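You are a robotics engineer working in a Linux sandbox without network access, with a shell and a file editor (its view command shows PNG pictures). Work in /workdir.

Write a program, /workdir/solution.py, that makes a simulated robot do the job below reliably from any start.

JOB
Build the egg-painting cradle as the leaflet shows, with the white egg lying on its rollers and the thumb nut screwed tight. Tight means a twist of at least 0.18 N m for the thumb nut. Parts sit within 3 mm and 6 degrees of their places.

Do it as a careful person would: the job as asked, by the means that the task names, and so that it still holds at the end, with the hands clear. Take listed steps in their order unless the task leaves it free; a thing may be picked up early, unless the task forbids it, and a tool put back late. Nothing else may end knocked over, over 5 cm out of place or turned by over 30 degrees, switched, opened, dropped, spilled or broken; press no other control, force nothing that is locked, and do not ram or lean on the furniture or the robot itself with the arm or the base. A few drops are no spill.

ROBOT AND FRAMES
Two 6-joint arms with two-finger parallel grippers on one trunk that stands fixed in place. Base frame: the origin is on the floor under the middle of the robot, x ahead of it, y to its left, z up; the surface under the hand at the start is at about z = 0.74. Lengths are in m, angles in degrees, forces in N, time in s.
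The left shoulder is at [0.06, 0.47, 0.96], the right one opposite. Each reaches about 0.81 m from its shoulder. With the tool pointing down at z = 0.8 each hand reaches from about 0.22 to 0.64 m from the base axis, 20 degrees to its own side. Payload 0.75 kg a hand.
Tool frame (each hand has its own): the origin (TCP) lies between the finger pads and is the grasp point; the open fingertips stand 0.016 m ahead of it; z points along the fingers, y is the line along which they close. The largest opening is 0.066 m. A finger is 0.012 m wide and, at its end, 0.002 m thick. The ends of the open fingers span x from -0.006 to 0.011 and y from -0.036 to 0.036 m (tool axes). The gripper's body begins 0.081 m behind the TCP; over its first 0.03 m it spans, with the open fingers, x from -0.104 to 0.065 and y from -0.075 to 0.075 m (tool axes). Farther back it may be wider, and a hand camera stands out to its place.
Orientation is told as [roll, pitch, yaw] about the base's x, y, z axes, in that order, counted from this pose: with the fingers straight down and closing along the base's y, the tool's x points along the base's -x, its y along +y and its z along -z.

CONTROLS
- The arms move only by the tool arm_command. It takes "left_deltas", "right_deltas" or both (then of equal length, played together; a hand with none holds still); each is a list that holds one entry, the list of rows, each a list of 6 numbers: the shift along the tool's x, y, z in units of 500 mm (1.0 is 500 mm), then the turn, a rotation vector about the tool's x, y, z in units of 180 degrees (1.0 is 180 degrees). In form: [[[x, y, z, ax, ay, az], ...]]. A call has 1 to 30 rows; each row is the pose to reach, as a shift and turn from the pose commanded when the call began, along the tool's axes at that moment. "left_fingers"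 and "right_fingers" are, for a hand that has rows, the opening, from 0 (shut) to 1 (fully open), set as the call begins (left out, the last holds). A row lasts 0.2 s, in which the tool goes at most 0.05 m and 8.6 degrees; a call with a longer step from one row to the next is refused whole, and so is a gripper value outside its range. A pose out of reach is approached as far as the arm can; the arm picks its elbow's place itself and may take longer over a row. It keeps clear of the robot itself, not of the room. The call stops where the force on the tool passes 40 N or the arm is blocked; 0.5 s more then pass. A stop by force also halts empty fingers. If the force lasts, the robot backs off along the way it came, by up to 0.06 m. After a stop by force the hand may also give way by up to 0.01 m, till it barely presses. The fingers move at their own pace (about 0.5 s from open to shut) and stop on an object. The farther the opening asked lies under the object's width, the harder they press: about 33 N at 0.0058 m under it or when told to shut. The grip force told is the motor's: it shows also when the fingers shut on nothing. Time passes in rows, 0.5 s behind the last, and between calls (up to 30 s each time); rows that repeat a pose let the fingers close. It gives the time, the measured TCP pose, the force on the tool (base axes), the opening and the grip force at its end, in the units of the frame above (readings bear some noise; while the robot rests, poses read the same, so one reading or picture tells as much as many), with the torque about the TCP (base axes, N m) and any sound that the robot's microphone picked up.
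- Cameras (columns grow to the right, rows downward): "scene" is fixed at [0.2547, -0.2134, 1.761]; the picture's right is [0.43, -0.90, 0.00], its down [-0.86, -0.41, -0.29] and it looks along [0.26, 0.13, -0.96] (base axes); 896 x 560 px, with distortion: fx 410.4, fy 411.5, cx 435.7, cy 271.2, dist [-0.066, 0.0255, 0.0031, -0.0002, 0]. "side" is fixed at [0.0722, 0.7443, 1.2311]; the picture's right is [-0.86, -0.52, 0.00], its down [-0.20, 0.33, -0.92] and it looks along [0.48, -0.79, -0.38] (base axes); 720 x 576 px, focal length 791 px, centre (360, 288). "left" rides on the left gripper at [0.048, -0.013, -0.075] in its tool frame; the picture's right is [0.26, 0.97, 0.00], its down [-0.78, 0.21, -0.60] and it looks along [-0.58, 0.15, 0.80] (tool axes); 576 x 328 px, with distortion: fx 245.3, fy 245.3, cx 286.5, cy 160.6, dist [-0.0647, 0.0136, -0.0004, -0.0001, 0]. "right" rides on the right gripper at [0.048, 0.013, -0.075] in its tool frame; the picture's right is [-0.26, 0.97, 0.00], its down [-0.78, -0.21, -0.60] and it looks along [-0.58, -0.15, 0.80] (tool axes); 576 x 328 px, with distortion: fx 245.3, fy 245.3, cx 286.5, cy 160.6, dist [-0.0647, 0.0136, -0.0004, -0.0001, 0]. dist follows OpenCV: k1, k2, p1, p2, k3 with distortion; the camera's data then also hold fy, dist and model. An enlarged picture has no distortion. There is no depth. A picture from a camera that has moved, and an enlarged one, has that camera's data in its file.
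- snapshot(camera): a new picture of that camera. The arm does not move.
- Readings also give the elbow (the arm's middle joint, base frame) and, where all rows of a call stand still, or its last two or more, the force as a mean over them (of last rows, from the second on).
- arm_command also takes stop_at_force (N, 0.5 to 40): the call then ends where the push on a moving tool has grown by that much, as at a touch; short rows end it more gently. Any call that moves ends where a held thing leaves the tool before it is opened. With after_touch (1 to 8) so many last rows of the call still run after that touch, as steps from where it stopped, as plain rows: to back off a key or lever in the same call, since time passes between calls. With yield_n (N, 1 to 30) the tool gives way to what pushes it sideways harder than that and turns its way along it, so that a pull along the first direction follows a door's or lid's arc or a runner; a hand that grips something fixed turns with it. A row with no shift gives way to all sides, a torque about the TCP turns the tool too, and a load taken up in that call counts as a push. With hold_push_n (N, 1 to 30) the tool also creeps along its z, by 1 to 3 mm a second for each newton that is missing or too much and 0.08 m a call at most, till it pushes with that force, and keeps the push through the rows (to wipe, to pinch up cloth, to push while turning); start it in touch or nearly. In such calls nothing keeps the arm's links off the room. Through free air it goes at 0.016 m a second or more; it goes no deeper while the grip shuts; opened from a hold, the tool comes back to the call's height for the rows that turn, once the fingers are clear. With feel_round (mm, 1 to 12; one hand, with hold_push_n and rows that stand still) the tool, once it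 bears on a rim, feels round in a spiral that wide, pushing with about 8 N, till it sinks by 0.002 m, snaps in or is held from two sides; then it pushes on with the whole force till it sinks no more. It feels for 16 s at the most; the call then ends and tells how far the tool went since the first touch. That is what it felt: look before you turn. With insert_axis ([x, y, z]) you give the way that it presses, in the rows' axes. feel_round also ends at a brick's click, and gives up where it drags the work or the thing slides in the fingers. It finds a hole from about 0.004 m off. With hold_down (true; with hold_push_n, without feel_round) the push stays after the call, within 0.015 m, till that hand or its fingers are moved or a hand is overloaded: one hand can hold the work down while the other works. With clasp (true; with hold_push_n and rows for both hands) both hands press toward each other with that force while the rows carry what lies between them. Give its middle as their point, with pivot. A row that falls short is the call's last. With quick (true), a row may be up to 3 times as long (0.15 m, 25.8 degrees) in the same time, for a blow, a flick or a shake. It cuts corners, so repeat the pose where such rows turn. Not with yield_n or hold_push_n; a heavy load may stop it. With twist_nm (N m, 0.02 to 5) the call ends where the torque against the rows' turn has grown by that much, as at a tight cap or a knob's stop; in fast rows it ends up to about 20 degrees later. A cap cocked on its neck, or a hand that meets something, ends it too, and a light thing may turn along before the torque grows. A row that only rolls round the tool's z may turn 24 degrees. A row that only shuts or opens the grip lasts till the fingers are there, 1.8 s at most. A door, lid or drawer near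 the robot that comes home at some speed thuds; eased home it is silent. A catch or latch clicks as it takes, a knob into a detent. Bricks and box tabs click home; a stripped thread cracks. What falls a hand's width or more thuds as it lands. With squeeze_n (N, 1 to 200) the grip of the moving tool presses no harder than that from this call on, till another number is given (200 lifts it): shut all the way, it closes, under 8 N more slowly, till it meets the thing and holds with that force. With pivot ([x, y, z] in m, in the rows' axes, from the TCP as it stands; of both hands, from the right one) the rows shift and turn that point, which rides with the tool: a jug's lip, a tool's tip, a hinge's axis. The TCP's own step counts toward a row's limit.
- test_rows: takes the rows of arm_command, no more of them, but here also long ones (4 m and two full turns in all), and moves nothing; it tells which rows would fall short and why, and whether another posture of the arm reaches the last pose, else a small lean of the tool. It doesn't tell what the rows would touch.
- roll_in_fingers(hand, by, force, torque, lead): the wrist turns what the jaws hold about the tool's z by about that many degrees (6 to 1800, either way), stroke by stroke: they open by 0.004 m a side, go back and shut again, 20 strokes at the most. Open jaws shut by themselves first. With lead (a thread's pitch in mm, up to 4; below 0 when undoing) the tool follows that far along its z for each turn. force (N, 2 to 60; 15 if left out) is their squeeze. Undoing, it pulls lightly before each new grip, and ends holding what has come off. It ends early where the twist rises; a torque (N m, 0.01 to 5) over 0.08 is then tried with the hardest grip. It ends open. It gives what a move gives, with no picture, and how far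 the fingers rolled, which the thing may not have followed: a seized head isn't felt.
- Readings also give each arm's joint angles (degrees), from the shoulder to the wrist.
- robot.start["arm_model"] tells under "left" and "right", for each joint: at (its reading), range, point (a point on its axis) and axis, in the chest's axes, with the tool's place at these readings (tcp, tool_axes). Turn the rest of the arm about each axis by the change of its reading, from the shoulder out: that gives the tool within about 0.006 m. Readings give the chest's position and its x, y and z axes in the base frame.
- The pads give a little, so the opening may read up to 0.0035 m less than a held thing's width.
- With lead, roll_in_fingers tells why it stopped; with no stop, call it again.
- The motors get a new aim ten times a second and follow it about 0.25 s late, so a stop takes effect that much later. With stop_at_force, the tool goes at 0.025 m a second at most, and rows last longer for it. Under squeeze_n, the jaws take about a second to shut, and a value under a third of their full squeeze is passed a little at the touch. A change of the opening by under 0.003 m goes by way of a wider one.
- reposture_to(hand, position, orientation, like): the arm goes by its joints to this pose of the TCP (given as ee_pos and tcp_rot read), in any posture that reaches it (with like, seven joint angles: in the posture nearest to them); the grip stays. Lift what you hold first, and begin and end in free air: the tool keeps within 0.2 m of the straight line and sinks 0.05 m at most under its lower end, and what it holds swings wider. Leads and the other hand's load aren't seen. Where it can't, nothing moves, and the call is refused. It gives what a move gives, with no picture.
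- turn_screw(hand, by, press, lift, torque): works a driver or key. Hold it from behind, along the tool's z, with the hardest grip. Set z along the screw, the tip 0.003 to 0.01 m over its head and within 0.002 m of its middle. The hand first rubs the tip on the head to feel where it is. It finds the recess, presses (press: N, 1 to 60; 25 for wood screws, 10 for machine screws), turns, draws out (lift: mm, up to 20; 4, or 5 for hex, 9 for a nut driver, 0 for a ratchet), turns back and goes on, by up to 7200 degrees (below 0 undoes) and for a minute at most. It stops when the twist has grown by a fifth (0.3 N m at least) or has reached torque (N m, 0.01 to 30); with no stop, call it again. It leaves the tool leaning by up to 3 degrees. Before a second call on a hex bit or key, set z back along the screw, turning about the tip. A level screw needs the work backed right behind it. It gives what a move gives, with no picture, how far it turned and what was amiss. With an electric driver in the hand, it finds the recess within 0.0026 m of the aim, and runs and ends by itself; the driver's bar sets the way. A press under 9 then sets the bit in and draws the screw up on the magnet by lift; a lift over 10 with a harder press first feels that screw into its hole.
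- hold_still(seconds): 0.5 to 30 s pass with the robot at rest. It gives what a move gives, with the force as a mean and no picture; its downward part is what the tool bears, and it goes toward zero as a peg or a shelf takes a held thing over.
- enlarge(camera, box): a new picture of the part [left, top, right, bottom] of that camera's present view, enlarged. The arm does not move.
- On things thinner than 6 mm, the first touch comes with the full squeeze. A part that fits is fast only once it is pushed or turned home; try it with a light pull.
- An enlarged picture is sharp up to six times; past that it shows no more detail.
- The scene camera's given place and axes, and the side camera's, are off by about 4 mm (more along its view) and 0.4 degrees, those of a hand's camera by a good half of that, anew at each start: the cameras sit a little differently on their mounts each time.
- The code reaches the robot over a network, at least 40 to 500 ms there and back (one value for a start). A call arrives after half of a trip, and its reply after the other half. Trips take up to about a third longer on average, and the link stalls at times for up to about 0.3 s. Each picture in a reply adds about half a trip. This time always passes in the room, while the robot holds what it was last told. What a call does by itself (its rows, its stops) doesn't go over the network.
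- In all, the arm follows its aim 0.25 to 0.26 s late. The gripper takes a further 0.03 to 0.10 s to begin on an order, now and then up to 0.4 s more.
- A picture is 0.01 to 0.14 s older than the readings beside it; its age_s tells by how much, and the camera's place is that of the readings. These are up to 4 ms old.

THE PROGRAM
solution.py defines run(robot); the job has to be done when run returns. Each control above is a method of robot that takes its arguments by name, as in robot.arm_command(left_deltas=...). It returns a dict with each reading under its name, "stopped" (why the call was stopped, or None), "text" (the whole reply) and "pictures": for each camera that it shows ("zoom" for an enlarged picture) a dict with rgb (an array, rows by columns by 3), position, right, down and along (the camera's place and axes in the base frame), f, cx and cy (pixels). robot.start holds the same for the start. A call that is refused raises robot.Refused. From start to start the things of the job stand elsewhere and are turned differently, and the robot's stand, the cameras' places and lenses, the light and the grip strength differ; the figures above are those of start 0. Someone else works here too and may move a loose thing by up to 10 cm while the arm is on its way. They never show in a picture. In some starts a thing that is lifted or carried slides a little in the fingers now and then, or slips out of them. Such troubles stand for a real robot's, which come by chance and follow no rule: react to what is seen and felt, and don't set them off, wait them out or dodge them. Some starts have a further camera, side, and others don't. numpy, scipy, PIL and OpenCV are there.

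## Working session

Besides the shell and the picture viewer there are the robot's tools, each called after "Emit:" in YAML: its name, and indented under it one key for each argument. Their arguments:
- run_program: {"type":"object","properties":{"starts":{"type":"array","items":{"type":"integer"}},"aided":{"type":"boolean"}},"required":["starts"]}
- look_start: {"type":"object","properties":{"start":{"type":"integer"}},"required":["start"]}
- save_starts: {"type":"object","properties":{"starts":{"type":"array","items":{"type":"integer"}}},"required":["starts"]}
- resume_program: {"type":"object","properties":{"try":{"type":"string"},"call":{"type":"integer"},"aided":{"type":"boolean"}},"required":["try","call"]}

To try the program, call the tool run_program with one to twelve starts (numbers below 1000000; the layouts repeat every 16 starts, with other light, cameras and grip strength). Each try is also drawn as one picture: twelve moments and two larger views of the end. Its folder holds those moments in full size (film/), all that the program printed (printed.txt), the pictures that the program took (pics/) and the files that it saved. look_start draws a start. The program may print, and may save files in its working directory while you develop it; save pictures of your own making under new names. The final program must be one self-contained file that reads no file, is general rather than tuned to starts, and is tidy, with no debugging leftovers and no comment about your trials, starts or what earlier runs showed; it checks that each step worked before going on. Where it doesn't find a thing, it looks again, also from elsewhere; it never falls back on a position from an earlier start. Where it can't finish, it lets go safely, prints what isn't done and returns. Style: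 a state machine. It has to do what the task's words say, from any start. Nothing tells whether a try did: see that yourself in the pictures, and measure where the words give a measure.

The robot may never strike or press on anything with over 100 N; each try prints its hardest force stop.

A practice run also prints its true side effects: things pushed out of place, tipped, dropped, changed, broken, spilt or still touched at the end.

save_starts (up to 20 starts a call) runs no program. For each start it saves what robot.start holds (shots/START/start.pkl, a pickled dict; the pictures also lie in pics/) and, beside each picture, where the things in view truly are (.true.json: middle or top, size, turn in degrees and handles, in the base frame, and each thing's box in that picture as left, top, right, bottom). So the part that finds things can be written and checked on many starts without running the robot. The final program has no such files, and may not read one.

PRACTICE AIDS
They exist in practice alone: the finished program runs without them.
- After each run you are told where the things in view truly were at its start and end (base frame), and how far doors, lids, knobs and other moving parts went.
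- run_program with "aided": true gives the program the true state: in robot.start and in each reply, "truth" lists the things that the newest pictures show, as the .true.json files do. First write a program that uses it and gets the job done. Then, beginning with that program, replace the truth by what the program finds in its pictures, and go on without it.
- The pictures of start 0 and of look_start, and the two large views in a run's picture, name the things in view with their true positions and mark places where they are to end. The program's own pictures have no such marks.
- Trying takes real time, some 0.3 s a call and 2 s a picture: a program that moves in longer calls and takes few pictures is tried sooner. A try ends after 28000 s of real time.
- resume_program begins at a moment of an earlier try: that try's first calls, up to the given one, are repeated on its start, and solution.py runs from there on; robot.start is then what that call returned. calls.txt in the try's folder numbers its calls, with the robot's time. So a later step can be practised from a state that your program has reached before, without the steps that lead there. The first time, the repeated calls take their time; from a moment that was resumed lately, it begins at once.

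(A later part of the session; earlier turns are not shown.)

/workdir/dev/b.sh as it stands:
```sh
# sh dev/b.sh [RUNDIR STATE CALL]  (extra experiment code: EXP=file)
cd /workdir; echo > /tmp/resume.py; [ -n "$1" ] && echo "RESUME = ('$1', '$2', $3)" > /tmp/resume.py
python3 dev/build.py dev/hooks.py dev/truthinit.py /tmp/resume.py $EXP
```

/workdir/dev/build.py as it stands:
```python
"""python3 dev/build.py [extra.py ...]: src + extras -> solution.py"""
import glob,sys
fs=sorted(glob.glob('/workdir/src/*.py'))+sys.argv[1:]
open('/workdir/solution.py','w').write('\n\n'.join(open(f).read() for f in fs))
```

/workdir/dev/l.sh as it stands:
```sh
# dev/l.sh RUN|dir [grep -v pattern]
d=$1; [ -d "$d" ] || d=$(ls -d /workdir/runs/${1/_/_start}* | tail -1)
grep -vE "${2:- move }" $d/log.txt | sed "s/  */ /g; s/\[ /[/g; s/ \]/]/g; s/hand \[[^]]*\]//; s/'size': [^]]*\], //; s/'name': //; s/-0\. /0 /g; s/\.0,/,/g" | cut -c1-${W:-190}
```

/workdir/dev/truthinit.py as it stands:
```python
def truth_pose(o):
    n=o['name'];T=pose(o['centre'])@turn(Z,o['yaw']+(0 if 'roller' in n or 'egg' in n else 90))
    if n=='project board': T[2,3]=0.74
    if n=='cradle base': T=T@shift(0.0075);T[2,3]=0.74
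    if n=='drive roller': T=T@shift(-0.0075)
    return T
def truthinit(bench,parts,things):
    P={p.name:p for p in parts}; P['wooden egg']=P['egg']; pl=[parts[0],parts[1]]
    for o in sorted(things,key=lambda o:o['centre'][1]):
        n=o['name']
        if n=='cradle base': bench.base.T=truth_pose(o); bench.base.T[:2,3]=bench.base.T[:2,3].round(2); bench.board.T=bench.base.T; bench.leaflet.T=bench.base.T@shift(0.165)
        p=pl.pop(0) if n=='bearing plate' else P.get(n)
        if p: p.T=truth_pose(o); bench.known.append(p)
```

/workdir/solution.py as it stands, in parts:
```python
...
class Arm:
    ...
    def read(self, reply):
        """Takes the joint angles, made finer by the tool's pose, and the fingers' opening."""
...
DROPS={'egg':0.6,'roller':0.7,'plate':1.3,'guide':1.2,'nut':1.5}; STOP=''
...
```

```bash
cd /workdir; sed -n 70,97p src/20_shapes.py; cat dev/s.sh
```

```text
def nut_shape():
    return [Solid(prism(circle(radius), *ends), "brass", [Solid(prism(circle(3.3, sides=16), *ends), "bore")])
            for radius, ends in ((14, (-3, 7)), (8, (-7, -3)))]


def deck_shape():
    """The plate on which the arms stand, in the robot's axes."""
    return [Solid(box((-200, 195), (-600, 600), (700, 830)), "unsure")]


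def fence_shape():
    """The room on either side of the deck, which the cameras hardly see and where there may be walls."""
    return [Solid(box((-200, 1200), (FENCE * s, 900 * s), (700, 1700)), "unsure") for s in (-1, 1)]


def finger_shape():
    """In the tool's axes, with y counted outward from the pad."""
    sections = (((-3, 8), 3, FINGERTIP), ((-8, 12), 7, 0), ((-22, 23), 24, -38), ((-27, 29), 27, -50), ((-22, 22), 27, -80))
    return [Solid(np.vstack([box(x, (0, y), (z,)) for x, y, z in sections]), "unsure")]


def palm_shape(camera):
    boxes = (((-33, 30), (-76, 76), (-103, -78)), ((-113, -65), (-22, 22), (-138, -96)),
             ((-70, 0), (-22, 22), (-140, -108)), ((-26, 26), (-30, 30), (-225, -103)))
    lens = apply(camera, box((-10, 10), (-10, 10), (-19, -1)) * MM) / MM
    return [Solid(box(*b), "unsure") for b in boxes] + [Solid(lens, "unsure")]
# dev/s.sh RUN FROM TO [drop pattern]
W=250 bash /workdir/dev/l.sh $1 "${4:- move | look | STATE (choose|grip|carry|approach|think)}" | awk -v a=$2 -v b=$3 '$1>=a && $1<=b {$2=""; print}' | sed 's/board //; s/cpu.*wall/w/; s/vs truth/vs/; s/dq \[[^]]*\] //; s/  */ /g; s/\([0-9]\.[0-9]\)[0-9]\+\( \|\]\)/\1\2/g' | cut -c1-${W:-150}
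```

```bash
cd /workdir && cat src/60_bench.py; cat dev/hooks.py
```

```text
# ---------------------------------------------------------------- what is where

TABLE = 0.74
SEEN = 0.36


class Bench:
    """The things on the table, and the looks that keep their places up to date."""

    def __init__(self, robot, arms):
        self.robot, self.arms = robot, arms
        self.scene = camera_pose(robot.start["pictures"]["scene"])
        self.table = Body("table", [Solid(box((0, 1200), (-1000, 1000), (-300, 0)), "wood")], shift(z=TABLE))
        self.board, self.base = Body("board", board_shape()), Body("base", base_shape())
        self.leaflet, self.deck = Body("leaflet", leaflet_shape()), Body("deck", deck_shape())
        self.known, self.seated, self.watcher = [], [], None

    def obstacles(self, *but):
        return [b for b in (self.table, self.deck, self.board, self.base, self.leaflet, *self.known) if b not in but]

    def hands(self, *but):
        return [body for arm in self.arms if arm not in but for body in arm.bodies(arm.T, arm.width) + [arm.forearm_at(arm.q)]]

    def surroundings(self, *bodies):
        return self.obstacles(self.table, *bodies) + self.hands()

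    def exposure(self, part, eye, *but):
        """How much of the part is hidden from the eye neither by things nor by hands, these arms' aside."""
        sights = apply(part.T, part.cloud[::3]) - eye
        return np.mean(cast(self.obstacles(part) + self.hands(*but), eye, unit(sights))[0] > np.linalg.norm(sights, axis=1))

    def credit(self, fit, *bodies):
        """The share of their edges that a fit has found, less the share of the first body that would lie inside other things."""
        buried = False
        for other in self.obstacles(*bodies):
            points = apply(inverse(other.T) @ bodies[0].T, bodies[0].cloud[::3])
            for solid in other.solids:
                buried |= np.max([solid.distance(points)] + [-hole.distance(points) for hole in solid.holes], axis=0) < -5 * MM
        return fit.share(*bodies) * (1 - buried.mean())

    def unrest(self, body, *but):
        """How far the body would float over other things, or be sunk into the table."""
        return max(gap([body], self.obstacles(*but), 4 * MM), -gap([body], [self.table]) - 2 * MM, 0)

    def views(self, camera, T, point=None, radius=0.0, widest=1.0):
        """A list of one new view, of a ball about the point or of all that the camera sees.

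        It is empty if the ball is out of sight, or fills more than the given share of the picture anyway.
        """
        lens = self.robot.start["pictures"][camera]
        size = np.array(lens["rgb"].shape[1::-1])
        low, high = 0 * size, size
        if point is not None:
            p = apply(inverse(T), point)
            slope, half = p[:2] / max(p[2], 1e-3), max(lens["f"] * radius / max(p[2], 1e-3), size[1] / 12)
            uv = lens["f"] * slope * (1 + lens.get("dist", [0])[0] * min(slope @ slope, 1.5)) + [lens["cx"], lens["cy"]]
            if (uv < 0).any() or (uv > size).any() or 2 * half > widest * size[1]:
                return []
            low = np.clip(uv - half, 0, size - 2 * half)
            high = low + 2 * half
        return [View(self.robot.enlarge(camera=camera, box=[int(v) for v in (*low, *high)])["pictures"]["zoom"], T)]

    def overview(self, middles=(-0.33, 0, 0.3)):
        return [view for y in middles for view in self.views("scene", self.scene, (0.5, y, TABLE), 0.32)]

    def refit(self, views, bodies, poses, doubt):
        """Fits the first body, with the rest riding on it, from each pose. Gives (credit, pose), best first, and keeps the best.

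        Of poses that look alike, the better is the one in which the body rests on something.
        """
        results, holder = [], Unknown(bodies[0].T, doubt, bodies)
        for T in poses:
            holder.put(T)
            for _ in range(2):
                unknown = Unknown(bodies[0].T, bodies[0].telling(doubt), bodies)
                fit = Fit(views, [unknown], bodies, self.surroundings(*bodies))
                if np.abs(unknown.x).max() < 1:
                    break
            holder.T = unknown.T
            results.append((self.credit(fit, *bodies), unknown.T))
        results.sort(key=lambda result: 40 * self.unrest(bodies[0].at(result[1]), *bodies) - result[0])
        holder.put(results[0][1])
        return results

    def find_near(self, views, bodies, T, degrees):
        """Fits bodies that slide on the table from the pose T, and failing that from a grid around it."""
        if self.refit(views, bodies, [T], sliding(7, degrees))[0][0] < 0.55:
            x, y, yaw = np.mgrid[-0.09:0.1:0.03, -0.09:0.1:0.03, -4:5:4].reshape(3, -1)
            self.refit(views, bodies, T @ shift(x, y) @ turn(Z, yaw * degrees), sliding(10, 1.5 * degrees))

    def find_board(self, views):
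        """Finds the board, the base on it and the leaflet behind it, and by them the scene camera's own pose."""
        glances = [Glance(view, [self.table]) for view in views]
        spots = [g.view.eye + g.rays[i] * g.depth[i, None] for g in glances for i in g.spots(MATERIALS.index("teal"), 0.002, 1)]
        if not spots:
            raise Trouble("the board isn't to be seen")
        (x, y), (length, width), angle = cv2.minAreaRect(np.vstack(spots)[:, :2].astype(np.float32))
        self.find_near(views, [self.board], shift(x, y, TABLE) @ turn(Z, (angle + 90 * (length > width) + 90) % 180 - 90), 1)
        cradle = [self.base] + self.seated
        self.find_near(views, cradle, self.base.T if self.seated else self.board.T, 4)
        camera = Unknown(self.scene, spread(5, 0.5), views)
        fit = Fit(views, [camera, Unknown(self.base.T, sliding(2, 1), cradle)], [self.board] + cradle,
                  self.surroundings(self.board, *cradle))
        if min(fit.share(self.board), fit.share(self.base)) < 0.5:
            raise Trouble("the board and the base aren't clearly seen")
        self.scene = camera.T
        self.refit(views, [self.leaflet], self.board.T @ shift(0.165, [-0.1, 0, 0.1]), sliding(28, 4))

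    def follow_board(self):
        """The board is loose too, and takes the cradle along when it slides."""
        self.refit(self.overview(), [self.board, self.base] + self.seated, [self.board.T], sliding(2, 0.5))

    def recheck(self, views):
        """Forgets the parts last seated if they have since been knocked off."""
        while self.seated:
            fit = Fit(views, [Unknown(self.seated[-1].T, spread(0.3, 0.3), self.seated[-1:])], self.seated[-1:],
                      self.surroundings(self.seated[-1]))
            if fit.share() > 0.2 or fit.expected[self.seated[-1]] < 30:
                return
            self.known.remove(self.seated.pop())

    def recognise(self, views, part, guesses):
        """Fits the part from the best guesses. It becomes known if a fit is good, and shows all of it."""
        best = [(0.45, None)]
        for _, poses in sorted(guesses, key=lambda guess: -guess[0])[:5]:
            results = self.refit(views, [part], poses, spread(3, 6))
            if results[0][0] > best[0][0] and any(view.shows(view.project(apply(part.T, part.cloud))).all() for view in views):
                best = results
            if best[0][0] > 0.7:
                break
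        if best[0][1] is not None:
            part.T = best[0][1]
            part.variants = inverse(part.T) @ [T for credit, T in best[:5] if credit > 0.6 * best[0][0]]
            self.known.append(part)
        return part in self.known

    def find_parts(self, views, parts, side=NEAR_SIDE):
        """Searches the views for these parts, the last first, since the drive roller would pass for a plain one."""
        glances = [Glance(view, self.obstacles() + self.hands(), side) for view in views]
        plates = [part for part in parts if part.name.endswith("plate")]
        for part in [part for part in parts[::-1] if part not in plates] + plates:
            if part.name == "plain roller" and not any(other.name == "drive roller" for other in self.known):
                continue
            if any(self.recognise(views, part, [guess for glance in glances for guess in search(glance, part)])
                   for search in (Glance.resting, Glance.tumbled)):
                for glance in glances:
                    glance.add(part)
        plates = [plate for plate in plates if plate in self.known]
        for plate, found in zip(plates, sorted(map(copy.copy, plates), key=lambda plate: plate.position[1])):
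            plate.T, plate.variants = found.T, found.variants

    def look(self, arm, part=None, doubt=None, variants=None):
        """Fits the hand, the base and perhaps a part to new pictures from all the cameras that see them."""
        readings, sights = self.robot.hold_still(seconds=0.5), {}
        for each in self.arms:
            each.read(readings)
        for looker in [arm] + [self.watcher] * (self.watcher not in (None, arm)):
            camera = looker.T @ looker.model.camera
            views = self.views(looker.side, camera)
            if part:
                views += self.views(looker.side, camera, part.position, min(part.radius + 22 * MM, 58 * MM), 0.72)
            sights[looker] = views, Unknown(camera, 1.3 * looker.model.doubt(looker.q), views + [looker.held] * bool(looker.held))
        exposed = part and self.exposure(part, self.scene[:3, 3]) > 0.15
        above = self.views("scene", self.scene, part.position, 90 * MM) if exposed else []
        views = [view for views, _ in sights.values() for view in views] + above
        at_hand = np.linalg.norm((arm.T - self.base.T)[:2, 3]) < 0.12
        base = Unknown(self.base.T, sliding(1.5, 1) if at_hand else sliding(0.2, 0.15),
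                       [self.base] + [p for p in self.seated if p is not part])
        fixed = [self.board, *base.riders]
        unknowns = [hand for _, hand in sights.values()] + [base, Unknown(self.scene, spread(0.1, 0.005), above)]
        fit = Fit(views, unknowns, fixed, self.surroundings(*fixed))
        if part:
            self.refit(views, [part], part.T @ variants, doubt)
            unknowns.append(Unknown(part.T, part.telling(doubt), [part]))
            fit = Fit(views, unknowns, fixed + [part], self.surroundings(part, *fixed), search=False)
        if fit.share() > SEEN:
            for looker, (_, hand) in sights.items():
                looker.model.learn(looker.q, hand.T, fit.uncertainty(hand))
        return fit
# ---- development hooks
import pickle, time, os
np.set_printoptions(precision=2, suppress=True, linewidth=200)
class Rec:
    def __init__(s, robot):
        s.r, s.start, s.Refused, s.n, s.log, s.t = robot, robot.start, robot.Refused, 0, [], 0
        s.truth = {}
    def __getattr__(s, name):
        if name.startswith('__'): raise AttributeError(name)
        def call(**kw):
            r = getattr(s.r, name)(**kw); s.n += 1; s.t = r.get('t', s.t)
            s.log.append((s.n, name, kw, {k: v for k, v in r.items() if k != 'pictures'}))
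            if r.get('truth'): s.truth = r['truth']
            if r.get('stopped'): LOG('STOPPED', r['stopped'])
            for k in r:
                if 'sound' in k or 'heard' in k: LOG('SOUND', k, r[k])
            return r
        return call
    def __reduce__(s): return (getrec, ())
def getrec(): return REC
REC = None
_logf = open('log.txt', 'w')
def LOG(*a):
    print(REC.n, '%.0f' % REC.t, *a, file=_logf, flush=True)
def dd(A, B):
    d = difference(A, B); return np.r_[d[:3] * 1e3, np.degrees(d[3:])]
LOOKS = []
def savefit(fit, tag=''):
    LOOKS.append((REC.n, tag, [(v.number, v.T) for v in fit.views], [(b.name, b.T) for b in fit.bodies], [(b.name, b.T) for b in fit.others]))
_vinit = View.__init__
def vinit(self, picture, T): _vinit(self, picture, T); self.number = picture.setdefault('number', REC.n)
View.__init__ = vinit
_look = Bench.look
def look(self, arm, part=None, *a, **kw):
    B, P, T = self.base.T, part and part.T, arm.T
    fit = _look(self, arm, part, *a, **kw)
    LOG('look', arm.side, 'hand', dd(arm.T, T), 'board %.2f base %.2f' % (fit.share(self.board), fit.share(self.base)), dd(self.base.T, B)[[0, 1, 5]],
        *([part.name, '%.2f' % fit.share(part), dd(part.T, P)] if part else []))
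    savefit(fit, arm.side)
    return fit
Bench.look = look
MOVES = []
_follow = Arm.follow
def follow(self, path, *a, **kw):
    q0 = self.q
    _follow(self, path, *a, **kw)
    MOVES.append((REC.n, self.side, q0, np.array(path), self.q, self.ordered, self.reply.get(self.side + '_ft_force'), self.reply.get(self.side + '_torque')))
    LOG('move', self.side, 'dq', self.q - path[-1], 'err', dd(forward(self.q), forward(path[-1]))[:3], 'F', self.reply[self.side + '_ft_force'], 'w %.1f' % (self.width * 1e3))
Arm.follow = follow
def dump():
    pickle.dump((REC.log, LOOKS, MOVES), open('log.pkl', 'wb'))
def truth_of(name, near):
    c = [o for o in REC.truth if name in o['name']]
    return min(c, key=lambda o: np.linalg.norm(np.array(o['centre']) - near)) if c else None
def state_of(B):
    bench, parts = B.bench, B.parts
    return dict(watcher=bench.watcher and bench.watcher.side, scene=bench.scene, board=bench.board.T, base=bench.base.T, leaflet=bench.leaflet.T, parts=[(p.T, p.variants, B.setbacks[p]) for p in parts],
                known=[parts.index(p) for p in bench.known], seated=[parts.index(p) for p in bench.seated],
                arms=[dict(ordered=a.ordered, opening=a.opening, model=dict(vars(a.model)), q=a.q, width=a.width, held=a.held and parts.index(a.held)) for a in bench.arms],
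                plain={k: v for k, v in vars(B).items() if isinstance(v, (int, float, np.ndarray, np.number))}, part=parts.index(B.part), arm=B.arms.index(B.arm),
                origin=B.origin and tuple(B.origin), place=B.place and tuple(B.place), plan=B.plan and (B.arms.index(B.plan.arm), tuple(B.plan.grip), B.plan.pick, tuple(B.plan.place)))
def restore(B, s):
    bench, parts = B.bench, B.parts
    bench.scene, bench.board.T, bench.base.T, bench.leaflet.T = s['scene'], s['board'], s['base'], s['leaflet']
    bench.watcher = {a.side: a for a in bench.arms}.get(s['watcher'])
    for p, t in zip(parts, s['parts']): p.T, p.variants, B.setbacks[p] = t
    bench.known[:] = [parts[i] for i in s['known']]; bench.seated[:] = [parts[i] for i in s['seated']]
    for a, d in zip(bench.arms, s['arms']):
        d = dict(d); vars(a.model).update(d.pop('model')); vars(a).update(d); a.held = None if a.held is None else parts[a.held]
    vars(B).update(s['plain']); B.part, B.arm = parts[s['part']], B.arms[s['arm']]
    B.origin, B.place = (s[k] and Place(*s[k]) for k in ('origin', 'place')); p = s['plan']
    B.plan = p and Plan(0, B.arms[p[0]], Grip(*p[1]), p[2], Place(*p[3]))
def _wrap(name):
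    f = getattr(Builder, name)
    def state(B):
        if name in ('choose', 'steady', 'tighten', 'recover', 'enter', 'approach', 'inspect', 'survey', 'carry'):
            pickle.dump(state_of(B), open('%s%d.pkl' % (name, REC.n + REC.first), 'wb'))
        LOG('STATE', name, B.part.name, 'cpu %.0f wall %.0f' % (time.process_time(), time.time() - T0))
        try: nxt = f(B)
        except (Trouble, REC.Refused) as t: LOG('TROUBLE', t); raise
        if name == 'think' and B.plan: LOG('plan', '%.2f' % B.plan.cost, B.plan.arm.side, B.plan.arm.model.joints(B.plan.pick).round(), 'w %.0f' % (B.plan.grip.width * 1e3), B.plan.grip.T[:3, 2], (B.plan.place.T[:3, 3] * 1e3).round())
        if name == 'survey': LOG('found', (B.bench.base.position * 1e3).round(1), *[(p.name, (p.position * 1e3).round().tolist()) for p in B.bench.known if p not in B.bench.seated])
        if name == 'steady': LOG('screwing', B.arm.side, B.hold[:3, 2], B.arm.q.round(), B.other.reply[B.other.side + '_ft_force'])
        if name == 'inspect': LOG('final', *['%s %.1f' % (p.off(B.seat(p).T)[0] * 1e3, p.off(B.seat(p).T)[1]) for p in B.parts])
        return nxt
    setattr(Builder, name, state)
for _n in 'survey calibrate choose look_around locate think push approach grip carry enter lower release steady tighten inspect recover let_go leave'.split(): _wrap(_n)
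_see = Builder.see
def see(B, *a, **kw):
    fit = _see(B, *a, **kw); o = truth_of(B.part.name.split()[-1], B.part.position); e = B.part.off(B.seat(B.part).T)
    LOG('off', e[0] * 1e3, '%.1f' % e[1], 'w %.1f' % (B.arm.width * 1e3), *(['vs truth', (B.part.position - truth_pose(o)[:3, 3]) * 1e3, round(heading(B.part.T[:3, 0]) - o['yaw'])] if o else []))
    return fit
Builder.see = see
_stroke = Builder.stroke
def stroke(B, *a):
    t = _stroke(B, *a); o = truth_of('nut', B.part.position)
    LOG('stroke', B.turned, np.array(t), 'drift', (B.part.T - B.origin.T)[:3, 3] * 1e3, '%.1f' % heading(B.bench.base.T[:3, 0]), *([o['centre'], o['yaw']] if o else []))
    return t
Builder.stroke = stroke
_fingers = Arm.set_fingers
def set_fingers(a, w):
    _fingers(a, w)
    if not w: LOG('shut', '%.1f' % (a.width * 1e3), a.reply[a.side + '_grip_force'], 'err', LAST[0][:3])
Arm.set_fingers = set_fingers
_settle, LAST, T0 = Arm.settle, [None], time.time()
def settle(a, T, *r):
    out = _settle(a, T, *r); LAST[0] = dd(a.T, T); return out
Arm.settle = settle
RESUME = None
def run(robot):
    global REC
    REC = robot = Rec(robot); REC.first = 0; now = robot.start
    if RESUME: robot.start = pickle.load(open('/workdir/runs/%s/start.pkl' % RESUME[0], 'rb')); REC.first = RESUME[2]
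    pickle.dump(robot.start, open('start.pkl', 'wb'))
    B = Builder(robot)
    if RESUME:
        restore(B, pickle.load(open('/workdir/runs/%s/%s%d.pkl' % RESUME, 'rb')))
        for a in B.arms: a.reply = now
        def first(): del B.survey; return getattr(B, RESUME[1])
        B.survey = first
    if 'tweak' in globals(): tweak(B)
    try: B.run()
    finally: dump()
_refit = Bench.refit
def refit(s, views, bodies, poses, *a):
    r = _refit(s, views, bodies, poses, *a)
    if 1 < len(poses) < 9 and bodies[0] in s.known: LOG('refit', bodies[0].name, *['%.2f/%.0f/%.1f' % (sh, bodies[0].off(T)[1], T[2, 3] * 1e3) for sh, T in r])
    return r
Bench.refit = refit
```

```bash
cd /workdir && for f in runs/0{24,26,27,29,31,32,35,41}_*/log.txt; do awk -v F=$(basename $(dirname $f)) '/STATE lower thumb nut/{on=1; s=""; n=$1; next} on&&/ move /{s=s" "$NF} on&&/ off /{s=s" |"} on&&/STATE/{print F, n, s, $4; on=0}' $f; done | cut -c1-140
```

```text
024_start64 430  | 25.2 release
024_start67 385  | 25.1 release
024_start71 483  25.2 25.2 25.2 | 25.2 release
024_start72 461  | 26.9 release
024_start73 345  | 27.0 release
024_start75 469  | 26.5 release
026_start81 465  25.2 | 25.2 release
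026_start84 458  26.6 | 25.2 release
026_start86 616  25.2 25.2 | 25.2 release
026_start90 431  25.3 | 25.3 release
026_start92 519  25.4 | 25.4 release
026_start93 620  26.8 26.8 26.8 | 26.8 release
026_start94 548  25.6 25.6 | 25.2 release
026_start95 492  25.2 25.2 | 25.2 release
029_start112 541  26.2 | 26.2 release
029_start114 655  26.9 | 26.9 release
029_start120 512  26.9 26.6 | 26.6 release
029_start123 549  25.1 25.1 | 25.1 release
029_start124 544  26.8 26.8 | 25.2 release
031_start129 758  26.3 26.3 | 25.2 release
032_start141 930  25.2 25.2 | 25.2 release
035_start155 788  25.2 25.2 | release
035_start155 852  25.2 | 25.2 release
035_start158 756  25.1 | 25.1 release
041_start161 894  25.2 25.2 | release
041_start161 971  25.2 25.2 | 25.2 release
041_start163 736  25.0 25.0 | release
041_start163 801  25.2 25.2 | 25.2 release
041_start164 923  25.2 25.2 | release
041_start164 979  25.2 | release
041_start164 1050  25.2 25.2 | 13.3 release
041_start166 932  26.8 26.8 | 26.8 release
041_start168 790  24.8 24.8 24.8 | 24.8 | 24.8 release
041_start170 735  27.0 | release
041_start170 798  25.1 | 25.1 release
```

```bash
cd /workdir && W=190 bash dev/s.sh 041_164 1005 1100 " STATE (choose|think)" | head -70
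```

```text
1006 move right err [-0.0 0.8 -2.2] F [0, 0.4, 0.0] w 42.2
1009 look right 0.9 base 0.3 [-0.0 0.0 -0.0] thumb nut 0.7 [0.5 0.1 -0.8 0.1 -0.9 -0.2]
1009 off [-221.0 -47.3 -135.8] 90.8 w 42.2 vs [8.5 -9.9 0.0] -175
1009 STATE grip thumb nut w 2372
1010 move right err [0.8 0.7 0.7] F [-0.7, 0.1, -0.5] w 42.2
1011 move right err [0.8 -1.0 0.7] F [-0.5, -2.8, -0.1] w 42.2
1012 move right err [0.9 -0.1 0.4] F [2, 0.4, -1.0] w 42.2
1013 shut 25.2 33.0 err [0.9 -0.1 0.4]
1014 move right err [0.6 0.4 -0.5] F [1, 5, -2.0] w 25.2
1014 STATE carry thumb nut w 2381
1017 look right 0.9 base 0.6 [-0.0 0.0 -0.0] thumb nut 0.6 [5.2 -1.1 -3.9 1.6 -11.1 -0.4]
1017 off [-215.1 -48.0 -110.1] 102.3 w 25.2 vs [14.4 -10.6 -3.2] -88
1019 move right err [0.0 1.1 1.9] F [6.6, 4.9, 0.4] w 25.2
1020 move left err [-0.2 -0.0 1.3] F [7.7, -2.2, 2.8] w 65.9
1026 look right 0.9 base 0.8 [-0.1 -0.1 -0.2] thumb nut 0.8 [-0.4 -0.5 0.5 1.2 -0.2 0.0]
1026 off [-0.2 0.8 26.7] 1.7 w 25.2 vs [8.1 -9.9 0.6] 157
1027 move right err [-0.2 1.1 -1.6] F [8.1, 6.4, -0.5] w 25.2
1027 STATE enter thumb nut w 2439
1028 move right err [-0.0 -0.4 -0.9] F [-7.2, -5.1, -2.2] w 25.2
1034 look right 0.9 base 0.9 [0.0 0.0 0.] thumb nut 0.8 [0.5 0.3 1.1 0. -0.5 -0.0]
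1034 off [0.4 -0.1 7.4] 0.5 w 25.2 vs [8.8 -9.9 0.3] 157
1035 move right err [0.4 -0.7 -3.9] F [10.4, 6.5, 1.4] w 25.2
1036 move right err [-1.1 -2.2 -4.0] F [2.5, 1.8, 0.5] w 25.2
1037 move right err [-1.1 -2.1 -3.6] F [-3.9, -2.6, -1.8] w 25.2
1038 move right err [1.1 -0.0 4.0] F [-7.9, -5.9, -1.3] w 25.2
1040 move right err [0.8 0.4 5.9] F [1.3, 1.5, 1.5] w 25.2
1041 move right err [0.1 -0.5 -1.0] F [6.4, 5.5, -1.2] w 25.2
1047 look right 0.9 base 0.8 [-0.5 -2.0 0.1] thumb nut 0.7 [-0.4 -0.0 -0.4 0.5 -0.5 0.0]
1047 off [0.3 1.3 5.6] 0.8 w 25.2 vs [8.2 -9.4 0.5] 157
1048 move right err [0.3 -0.9 1.4] F [4.9, 3.7, -1.3] w 25.2
1049 move right err [-0.2 -0.5 0.0] F [-5.4, -3.7, -1.6] w 25.2
1050 move right err [2.5 0.2 4.1] F [-1.2, -0.7, -2.0] w 25.2
1050 STATE lower thumb nut w 2517
1051 move right err [1.6 -1.1 -0.1] F [-0.3, -1, -1.2] w 25.2
1052 move right err [3.1 -0.7 2.4] F [6, 3.7, 1.7] w 25.2
1058 look right 0.9 base 0.7 [2.8 -1.6 0.9] thumb nut 0.7 [-0.2 -0.0 -0.1 0.4 0.1 -0.0]
1058 off [0.2 0.3 0.3] 0.8 w 25.2 vs [8.8 -9.4 0.2] 158
1062 move right err [-4.0 6.3 4.4] F [1.6, 5.6, 0.2] w 13.3
1062 STATE release thumb nut w 2595
1063 move right err [1. 0.2 4.2] F [-0.5, -1, -0.4] w 13.3
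1065 move right err [-1.8 0.6 -9.8] F [9.3, 13.3, 0.7] w 36.6
1071 look right 0.9 base 0.1 [3.2 0.7 -4.0] thumb nut 0.1 [-0.5 -0.4 -8.7 -11.5 2.2 -0.2]
1077 look right 0.9 base 0.7 [8.3 -0.1 0.6] thumb nut 0.2 [0.4 -6.8 -11.9 -13.2 6.1 -0.3]
1077 TROUBLE it isn't where it was
1077 STATE recover thumb nut w 2617
1078 move right err [-0.0 1.0 -5.2] F [8.5, 13, 1.4] w 36.6
1078 STATE survey thumb nut w 2623
1079 move left err [-2.2 2.0 1.4] F [0.1, 0.4, 0.9] w 65.9
1081 move right err [-0.5 0.4 0.6] F [-1, -0.5, -0.6] w 36.6
1084 found [564.3 19.1 740.] ('thumb nut', [643, 36, 749.0])
1084 STATE locate thumb nut w 2645
1085 move left err [-0.2 -3.5 4.0] F [-0.4, 0.5, -1.4] w 65.9
1092 look left 0.9 base 0.8 [0.1 -0.0 0.1] thumb nut 0.2 [-59.7 -16.0 138.6 -98.0 70.7 121.4]
1096 look left 0.9 base 0.9 [-0.0 0. 0.0] thumb nut 0.2 [-59.6 -14.0 139.5 -83.8 71.1 125.7]
1096 TROUBLE it isn't where it was
1096 STATE recover thumb nut w 2673
1096 STATE survey thumb nut w 2673
1097 move left err [-3.3 1.0 -3.5] F [-1.6, 0.1, -1.3] w 65.9
1098 move right err [2.7 -1.2 0.1] F [2.6, 0.2, -0.3] w 36.6
```

```bash
cd /workdir && sh dev/b.sh && grep -c "DROPS" solution.py; python3 -c "import ast;ast.parse(open('solution.py').read())"
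```

```text
0
```

Emit:
run_program:
  starts: [173,174,175,176,178,181,187,188]

```text
start 173: the program ran to its end; ended at 2105 s after 1175 calls; force stops 0; side effects: none; picture: runs/042_start173/film.png
truly, at the start (base frame, m): bearing plate middle [0.59, 0.245, 0.777], turned -90.0 degrees; bearing plate middle [0.59, 0.185, 0.777], turned -90.0 degrees; plain roller middle [0.564, -0.278, 0.751], turned 99.0 degrees; drive roller middle [0.377, -0.036, 0.753], turned 4.0 degrees; wooden egg middle [0.67, 0.365, 0.762], turned -65.0 degrees; pen guide middle [0.485, -0.13, 0.751], turned -90.0 degrees; thumb nut middle [0.311, -0.093, 0.747], turned -55.0 degrees; cradle base middle [0.533, 0.03, 0.815], turned -90.0 degrees; egg-shaped soap middle [0.47, 0.69, 0.749], turned -170.0 degrees; project board middle [0.54, 0.03, 0.754], turned -90.0 degrees
truly, at the end (base frame, m): bearing plate middle [0.53, 0.083, 0.784], turned -94.0 degrees; bearing plate middle [0.523, -0.016, 0.784], turned -94.0 degrees; plain roller middle [0.544, 0.031, 0.804], turned 86.0 degrees; drive roller middle [0.509, 0.027, 0.804], turned -94.0 degrees; wooden egg middle [0.526, 0.032, 0.83], turned -92.0 degrees; pen guide middle [0.563, 0.031, 0.871], turned -93.0 degrees; thumb nut middle [0.573, 0.03, 0.883], turned 2.0 degrees; egg-shaped soap middle [0.47, 0.69, 0.749], turned -170.0 degrees
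drive roller: it has slipped out
drive roller: the left arm stopped: stopped in row 1 (left hand): the held thing left the tool; the commanded pose is now the measured one
Done: the cradle is built and its nut took 0.36 N m.

start 174: the program ran to its end; ended at 1905 s after 1004 calls; force stops 0; side effects: none; picture: runs/042_start174/film.png
truly, at the start (base frame, m): bearing plate middle [0.54, 0.195, 0.777], turned -90.0 degrees; bearing plate middle [0.54, 0.135, 0.777], turned -90.0 degrees; plain roller middle [0.448, -0.298, 0.755], turned -81.0 degrees; drive roller middle [0.351, -0.084, 0.753], turned -64.0 degrees; wooden egg middle [0.593, 0.305, 0.762], turned 112.0 degrees; pen guide middle [0.435, -0.18, 0.751], turned -90.0 degrees; thumb nut middle [0.272, -0.023, 0.747], turned -48.0 degrees; cradle base middle [0.483, -0.02, 0.815], turned -90.0 degrees; project board middle [0.49, -0.02, 0.754], turned -90.0 degrees; egg cradle leaflet middle [0.749, 0.028, 0.873], turned -93.0 degrees
truly, at the end (base frame, m): bearing plate middle [0.476, 0.027, 0.784], turned -92.0 degrees; bearing plate middle [0.472, -0.073, 0.784], turned -92.0 degrees; plain roller middle [0.492, -0.022, 0.804], turned 88.0 degrees; drive roller middle [0.457, -0.029, 0.804], turned -92.0 degrees; wooden egg middle [0.474, -0.022, 0.83], turned -93.0 degrees; pen guide middle [0.511, -0.024, 0.871], turned -93.0 degrees; thumb nut middle [0.521, -0.025, 0.883], turned -148.0 degrees; egg-shaped soap middle [0.42, 0.64, 0.749], turned -170.0 degrees
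Done: the cradle is built and its nut took 0.45 N m.

start 175: the program ran to its end; ended at 1957 s after 1088 calls; force stops 0; side effects: none; picture: runs/042_start175/film.png
truly, at the start (base frame, m): bearing plate middle [0.59, 0.195, 0.777], turned -90.0 degrees; bearing plate middle [0.59, 0.135, 0.777], turned -90.0 degrees; plain roller middle [0.526, -0.301, 0.755], turned -57.0 degrees; drive roller middle [0.398, -0.15, 0.751], turned 89.0 degrees; wooden egg middle [0.363, 0.007, 0.762], turned 165.0 degrees; pen guide middle [0.485, -0.18, 0.751], turned -90.0 degrees; thumb nut middle [0.406, -0.289, 0.747], turned 97.0 degrees; cradle base middle [0.533, -0.02, 0.815], turned -90.0 degrees; project board middle [0.54, -0.02, 0.754], turned -90.0 degrees
truly, at the end (base frame, m): bearing plate middle [0.522, 0.03, 0.784], turned -86.0 degrees; bearing plate middle [0.528, -0.069, 0.784], turned 94.0 degrees; plain roller middle [0.542, -0.018, 0.804], turned 94.0 degrees; drive roller middle [0.508, -0.028, 0.804], turned -86.0 degrees; wooden egg middle [0.525, -0.019, 0.83], turned -86.0 degrees; pen guide middle [0.562, -0.016, 0.871], turned -89.0 degrees; thumb nut middle [0.572, -0.016, 0.883], turned 173.0 degrees; egg-shaped soap middle [0.47, 0.64, 0.749], turned -170.0 degrees
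Done: the cradle is built and its nut took 0.46 N m.

start 176: the program ran to its end; ended at 1938 s after 1093 calls; force stops 0; side effects: none; picture: runs/042_start176/film.png
truly, at the start (base frame, m): bearing plate middle [0.59, 0.245, 0.777], turned -90.0 degrees; bearing plate middle [0.59, 0.185, 0.777], turned -90.0 degrees; plain roller middle [0.625, -0.16, 0.763], turned -90.0 degrees; drive roller middle [0.578, -0.286, 0.751], turned -171.0 degrees; wooden egg middle [0.508, 0.274, 0.768], turned -43.0 degrees; pen guide middle [0.485, -0.13, 0.751], turned -90.0 degrees; thumb nut middle [0.361, -0.219, 0.747], turned -100.0 degrees; egg-shaped soap middle [0.47, 0.69, 0.749], turned -170.0 degrees; cradle base middle [0.533, 0.03, 0.815], turned -90.0 degrees
truly, at the end (base frame, m): bearing plate middle [0.528, 0.077, 0.784], turned -93.0 degrees; bearing plate middle [0.523, -0.023, 0.784], turned -93.0 degrees; plain roller middle [0.543, 0.025, 0.804], turned -93.0 degrees; drive roller middle [0.508, 0.019, 0.804], turned -93.0 degrees; wooden egg middle [0.525, 0.026, 0.83], turned -92.0 degrees; pen guide middle [0.562, 0.025, 0.871], turned -90.0 degrees; thumb nut middle [0.572, 0.025, 0.883], turned -134.0 degrees; egg-shaped soap middle [0.47, 0.69, 0.749], turned -170.0 degrees
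pen guide: the right arm stopped: stopped in row 7 (right hand): the held thing left the tool; the commanded pose is now the measured one
Done: the cradle is built and its nut took 0.37 N m.

start 178: the program ran to its end; ended at 1683 s after 864 calls; force stops 0; side effects: none; picture: runs/042_start178/film.png
truly, at the start (base frame, m): bearing plate middle [0.54, 0.245, 0.777], turned -90.0 degrees; bearing plate middle [0.54, 0.185, 0.777], turned -90.0 degrees; plain roller middle [0.467, -0.272, 0.751], turned -169.0 degrees; drive roller middle [0.523, -0.168, 0.763], turned -90.0 degrees; wooden egg middle [0.498, 0.307, 0.768], turned -178.0 degrees; pen guide middle [0.435, -0.13, 0.751], turned -90.0 degrees; thumb nut middle [0.376, -0.184, 0.753], turned -122.0 degrees; cradle base middle [0.482, 0.03, 0.815], turned -90.0 degrees; project board middle [0.49, 0.03, 0.754], turned -90.0 degrees; egg cradle leaflet middle [0.742, -0.043, 0.873], turned -95.0 degrees
truly, at the end (base frame, m): bearing plate middle [0.476, 0.078, 0.784], turned -93.0 degrees; bearing plate middle [0.47, -0.022, 0.784], turned -93.0 degrees; plain roller middle [0.491, 0.027, 0.804], turned -93.0 degrees; drive roller middle [0.456, 0.021, 0.804], turned -93.0 degrees; wooden egg middle [0.473, 0.027, 0.83], turned -93.0 degrees; pen guide middle [0.51, 0.026, 0.871], turned -92.0 degrees; thumb nut middle [0.52, 0.025, 0.883], turned -172.0 degrees; egg-shaped soap middle [0.42, 0.69, 0.749], turned -170.0 degrees
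Done: the cradle is built and its nut took 0.41 N m.

start 181: the program ran to its end; ended at 1750 s after 886 calls; force stops 0; side effects: none; picture: runs/042_start181/film.png
truly, at the start (base frame, m): bearing plate middle [0.54, 0.145, 0.777], turned -90.0 degrees; bearing plate middle [0.54, 0.085, 0.777], turned -90.0 degrees; plain roller middle [0.465, -0.338, 0.757], turned 120.0 degrees; drive roller middle [0.59, -0.363, 0.751], turned 16.0 degrees; wooden egg middle [0.577, 0.191, 0.768], turned 167.0 degrees; pen guide middle [0.435, -0.23, 0.751], turned -90.0 degrees; thumb nut middle [0.383, -0.323, 0.753], turned -20.0 degrees; cradle base middle [0.483, -0.07, 0.815], turned -90.0 degrees; project board middle [0.49, -0.07, 0.754], turned -90.0 degrees; egg cradle leaflet middle [0.734, -0.023, 0.873], turned -90.0 degrees
truly, at the end (base frame, m): bearing plate middle [0.474, -0.022, 0.784], turned -87.0 degrees; bearing plate middle [0.479, -0.122, 0.784], turned -87.0 degrees; plain roller middle [0.494, -0.071, 0.804], turned -87.0 degrees; drive roller middle [0.46, -0.081, 0.804], turned -87.0 degrees; wooden egg middle [0.476, -0.072, 0.83], turned -88.0 degrees; pen guide middle [0.513, -0.07, 0.871], turned -87.0 degrees; thumb nut middle [0.523, -0.07, 0.883], turned 49.0 degrees; egg-shaped soap middle [0.42, 0.59, 0.749], turned -170.0 degrees
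Done: the cradle is built and its nut took 0.40 N m.

start 187: the program ran to its end; ended at 1985 s after 978 calls; force stops 0; side effects: none; picture: runs/042_start187/film.png
truly, at the start (base frame, m): bearing plate middle [0.59, 0.145, 0.777], turned -90.0 degrees; bearing plate middle [0.59, 0.085, 0.777], turned -90.0 degrees; plain roller middle [0.391, -0.129, 0.751], turned 120.0 degrees; drive roller middle [0.631, -0.442, 0.751], turned 27.0 degrees; wooden egg middle [0.526, 0.278, 0.762], turned 53.0 degrees; pen guide middle [0.485, -0.23, 0.751], turned -90.0 degrees; thumb nut middle [0.45, -0.288, 0.753], turned 47.0 degrees; cradle base middle [0.533, -0.07, 0.815], turned -90.0 degrees; project board middle [0.54, -0.07, 0.754], turned -90.0 degrees; egg-shaped soap middle [0.47, 0.59, 0.749], turned -170.0 degrees
truly, at the end (base frame, m): bearing plate middle [0.515, -0.028, 0.784], turned -87.0 degrees; bearing plate middle [0.521, -0.128, 0.784], turned -87.0 degrees; plain roller middle [0.535, -0.076, 0.804], turned 93.0 degrees; drive roller middle [0.501, -0.086, 0.804], turned -87.0 degrees; wooden egg middle [0.518, -0.078, 0.83], turned -89.0 degrees; pen guide middle [0.556, -0.076, 0.871], turned -86.0 degrees; thumb nut middle [0.565, -0.075, 0.883], turned -34.0 degrees; egg-shaped soap middle [0.47, 0.59, 0.749], turned -170.0 degrees
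plain roller: the right arm stopped: stopped in row 7 (right hand): the held thing left the tool; the commanded pose is now the measured one
Done: the cradle is built and its nut took 0.49 N m.

start 188: the program ran to its end; ended at 2223 s after 1191 calls; force stops 0; side effects: none; picture: runs/042_start188/film.png
truly, at the start (base frame, m): bearing plate middle [0.64, 0.195, 0.777], turned -90.0 degrees; bearing plate middle [0.64, 0.135, 0.777], turned -90.0 degrees; plain roller middle [0.438, -0.253, 0.751], turned 169.0 degrees; drive roller middle [0.54, -0.35, 0.751], turned 20.0 degrees; wooden egg middle [0.318, 0.038, 0.762], turned -46.0 degrees; pen guide middle [0.535, -0.18, 0.751], turned -90.0 degrees; thumb nut middle [0.486, -0.128, 0.753], turned 135.0 degrees; egg-shaped soap middle [0.52, 0.64, 0.749], turned -170.0 degrees; cradle base middle [0.583, -0.02, 0.815], turned -90.0 degrees; project board middle [0.59, -0.02, 0.754], turned -90.0 degrees
truly, at the end (base frame, m): bearing plate middle [0.575, 0.03, 0.784], turned -90.0 degrees; bearing plate middle [0.574, -0.07, 0.784], turned 90.0 degrees; plain roller middle [0.591, -0.021, 0.804], turned 90.0 degrees; drive roller middle [0.557, -0.027, 0.804], turned -90.0 degrees; wooden egg middle [0.574, -0.02, 0.83], turned -88.0 degrees; pen guide middle [0.612, -0.02, 0.871], turned -90.0 degrees; thumb nut middle [0.622, -0.02, 0.883], turned 64.0 degrees; egg-shaped soap middle [0.52, 0.64, 0.749], turned -170.0 degrees
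thumb nut: the base isn't where it was
thumb nut: the right arm stopped: stopped in row 7 (right hand): the held thing left the tool; the commanded pose is now the measured one
Done: the cradle is built and its nut took 0.47 N m.
```

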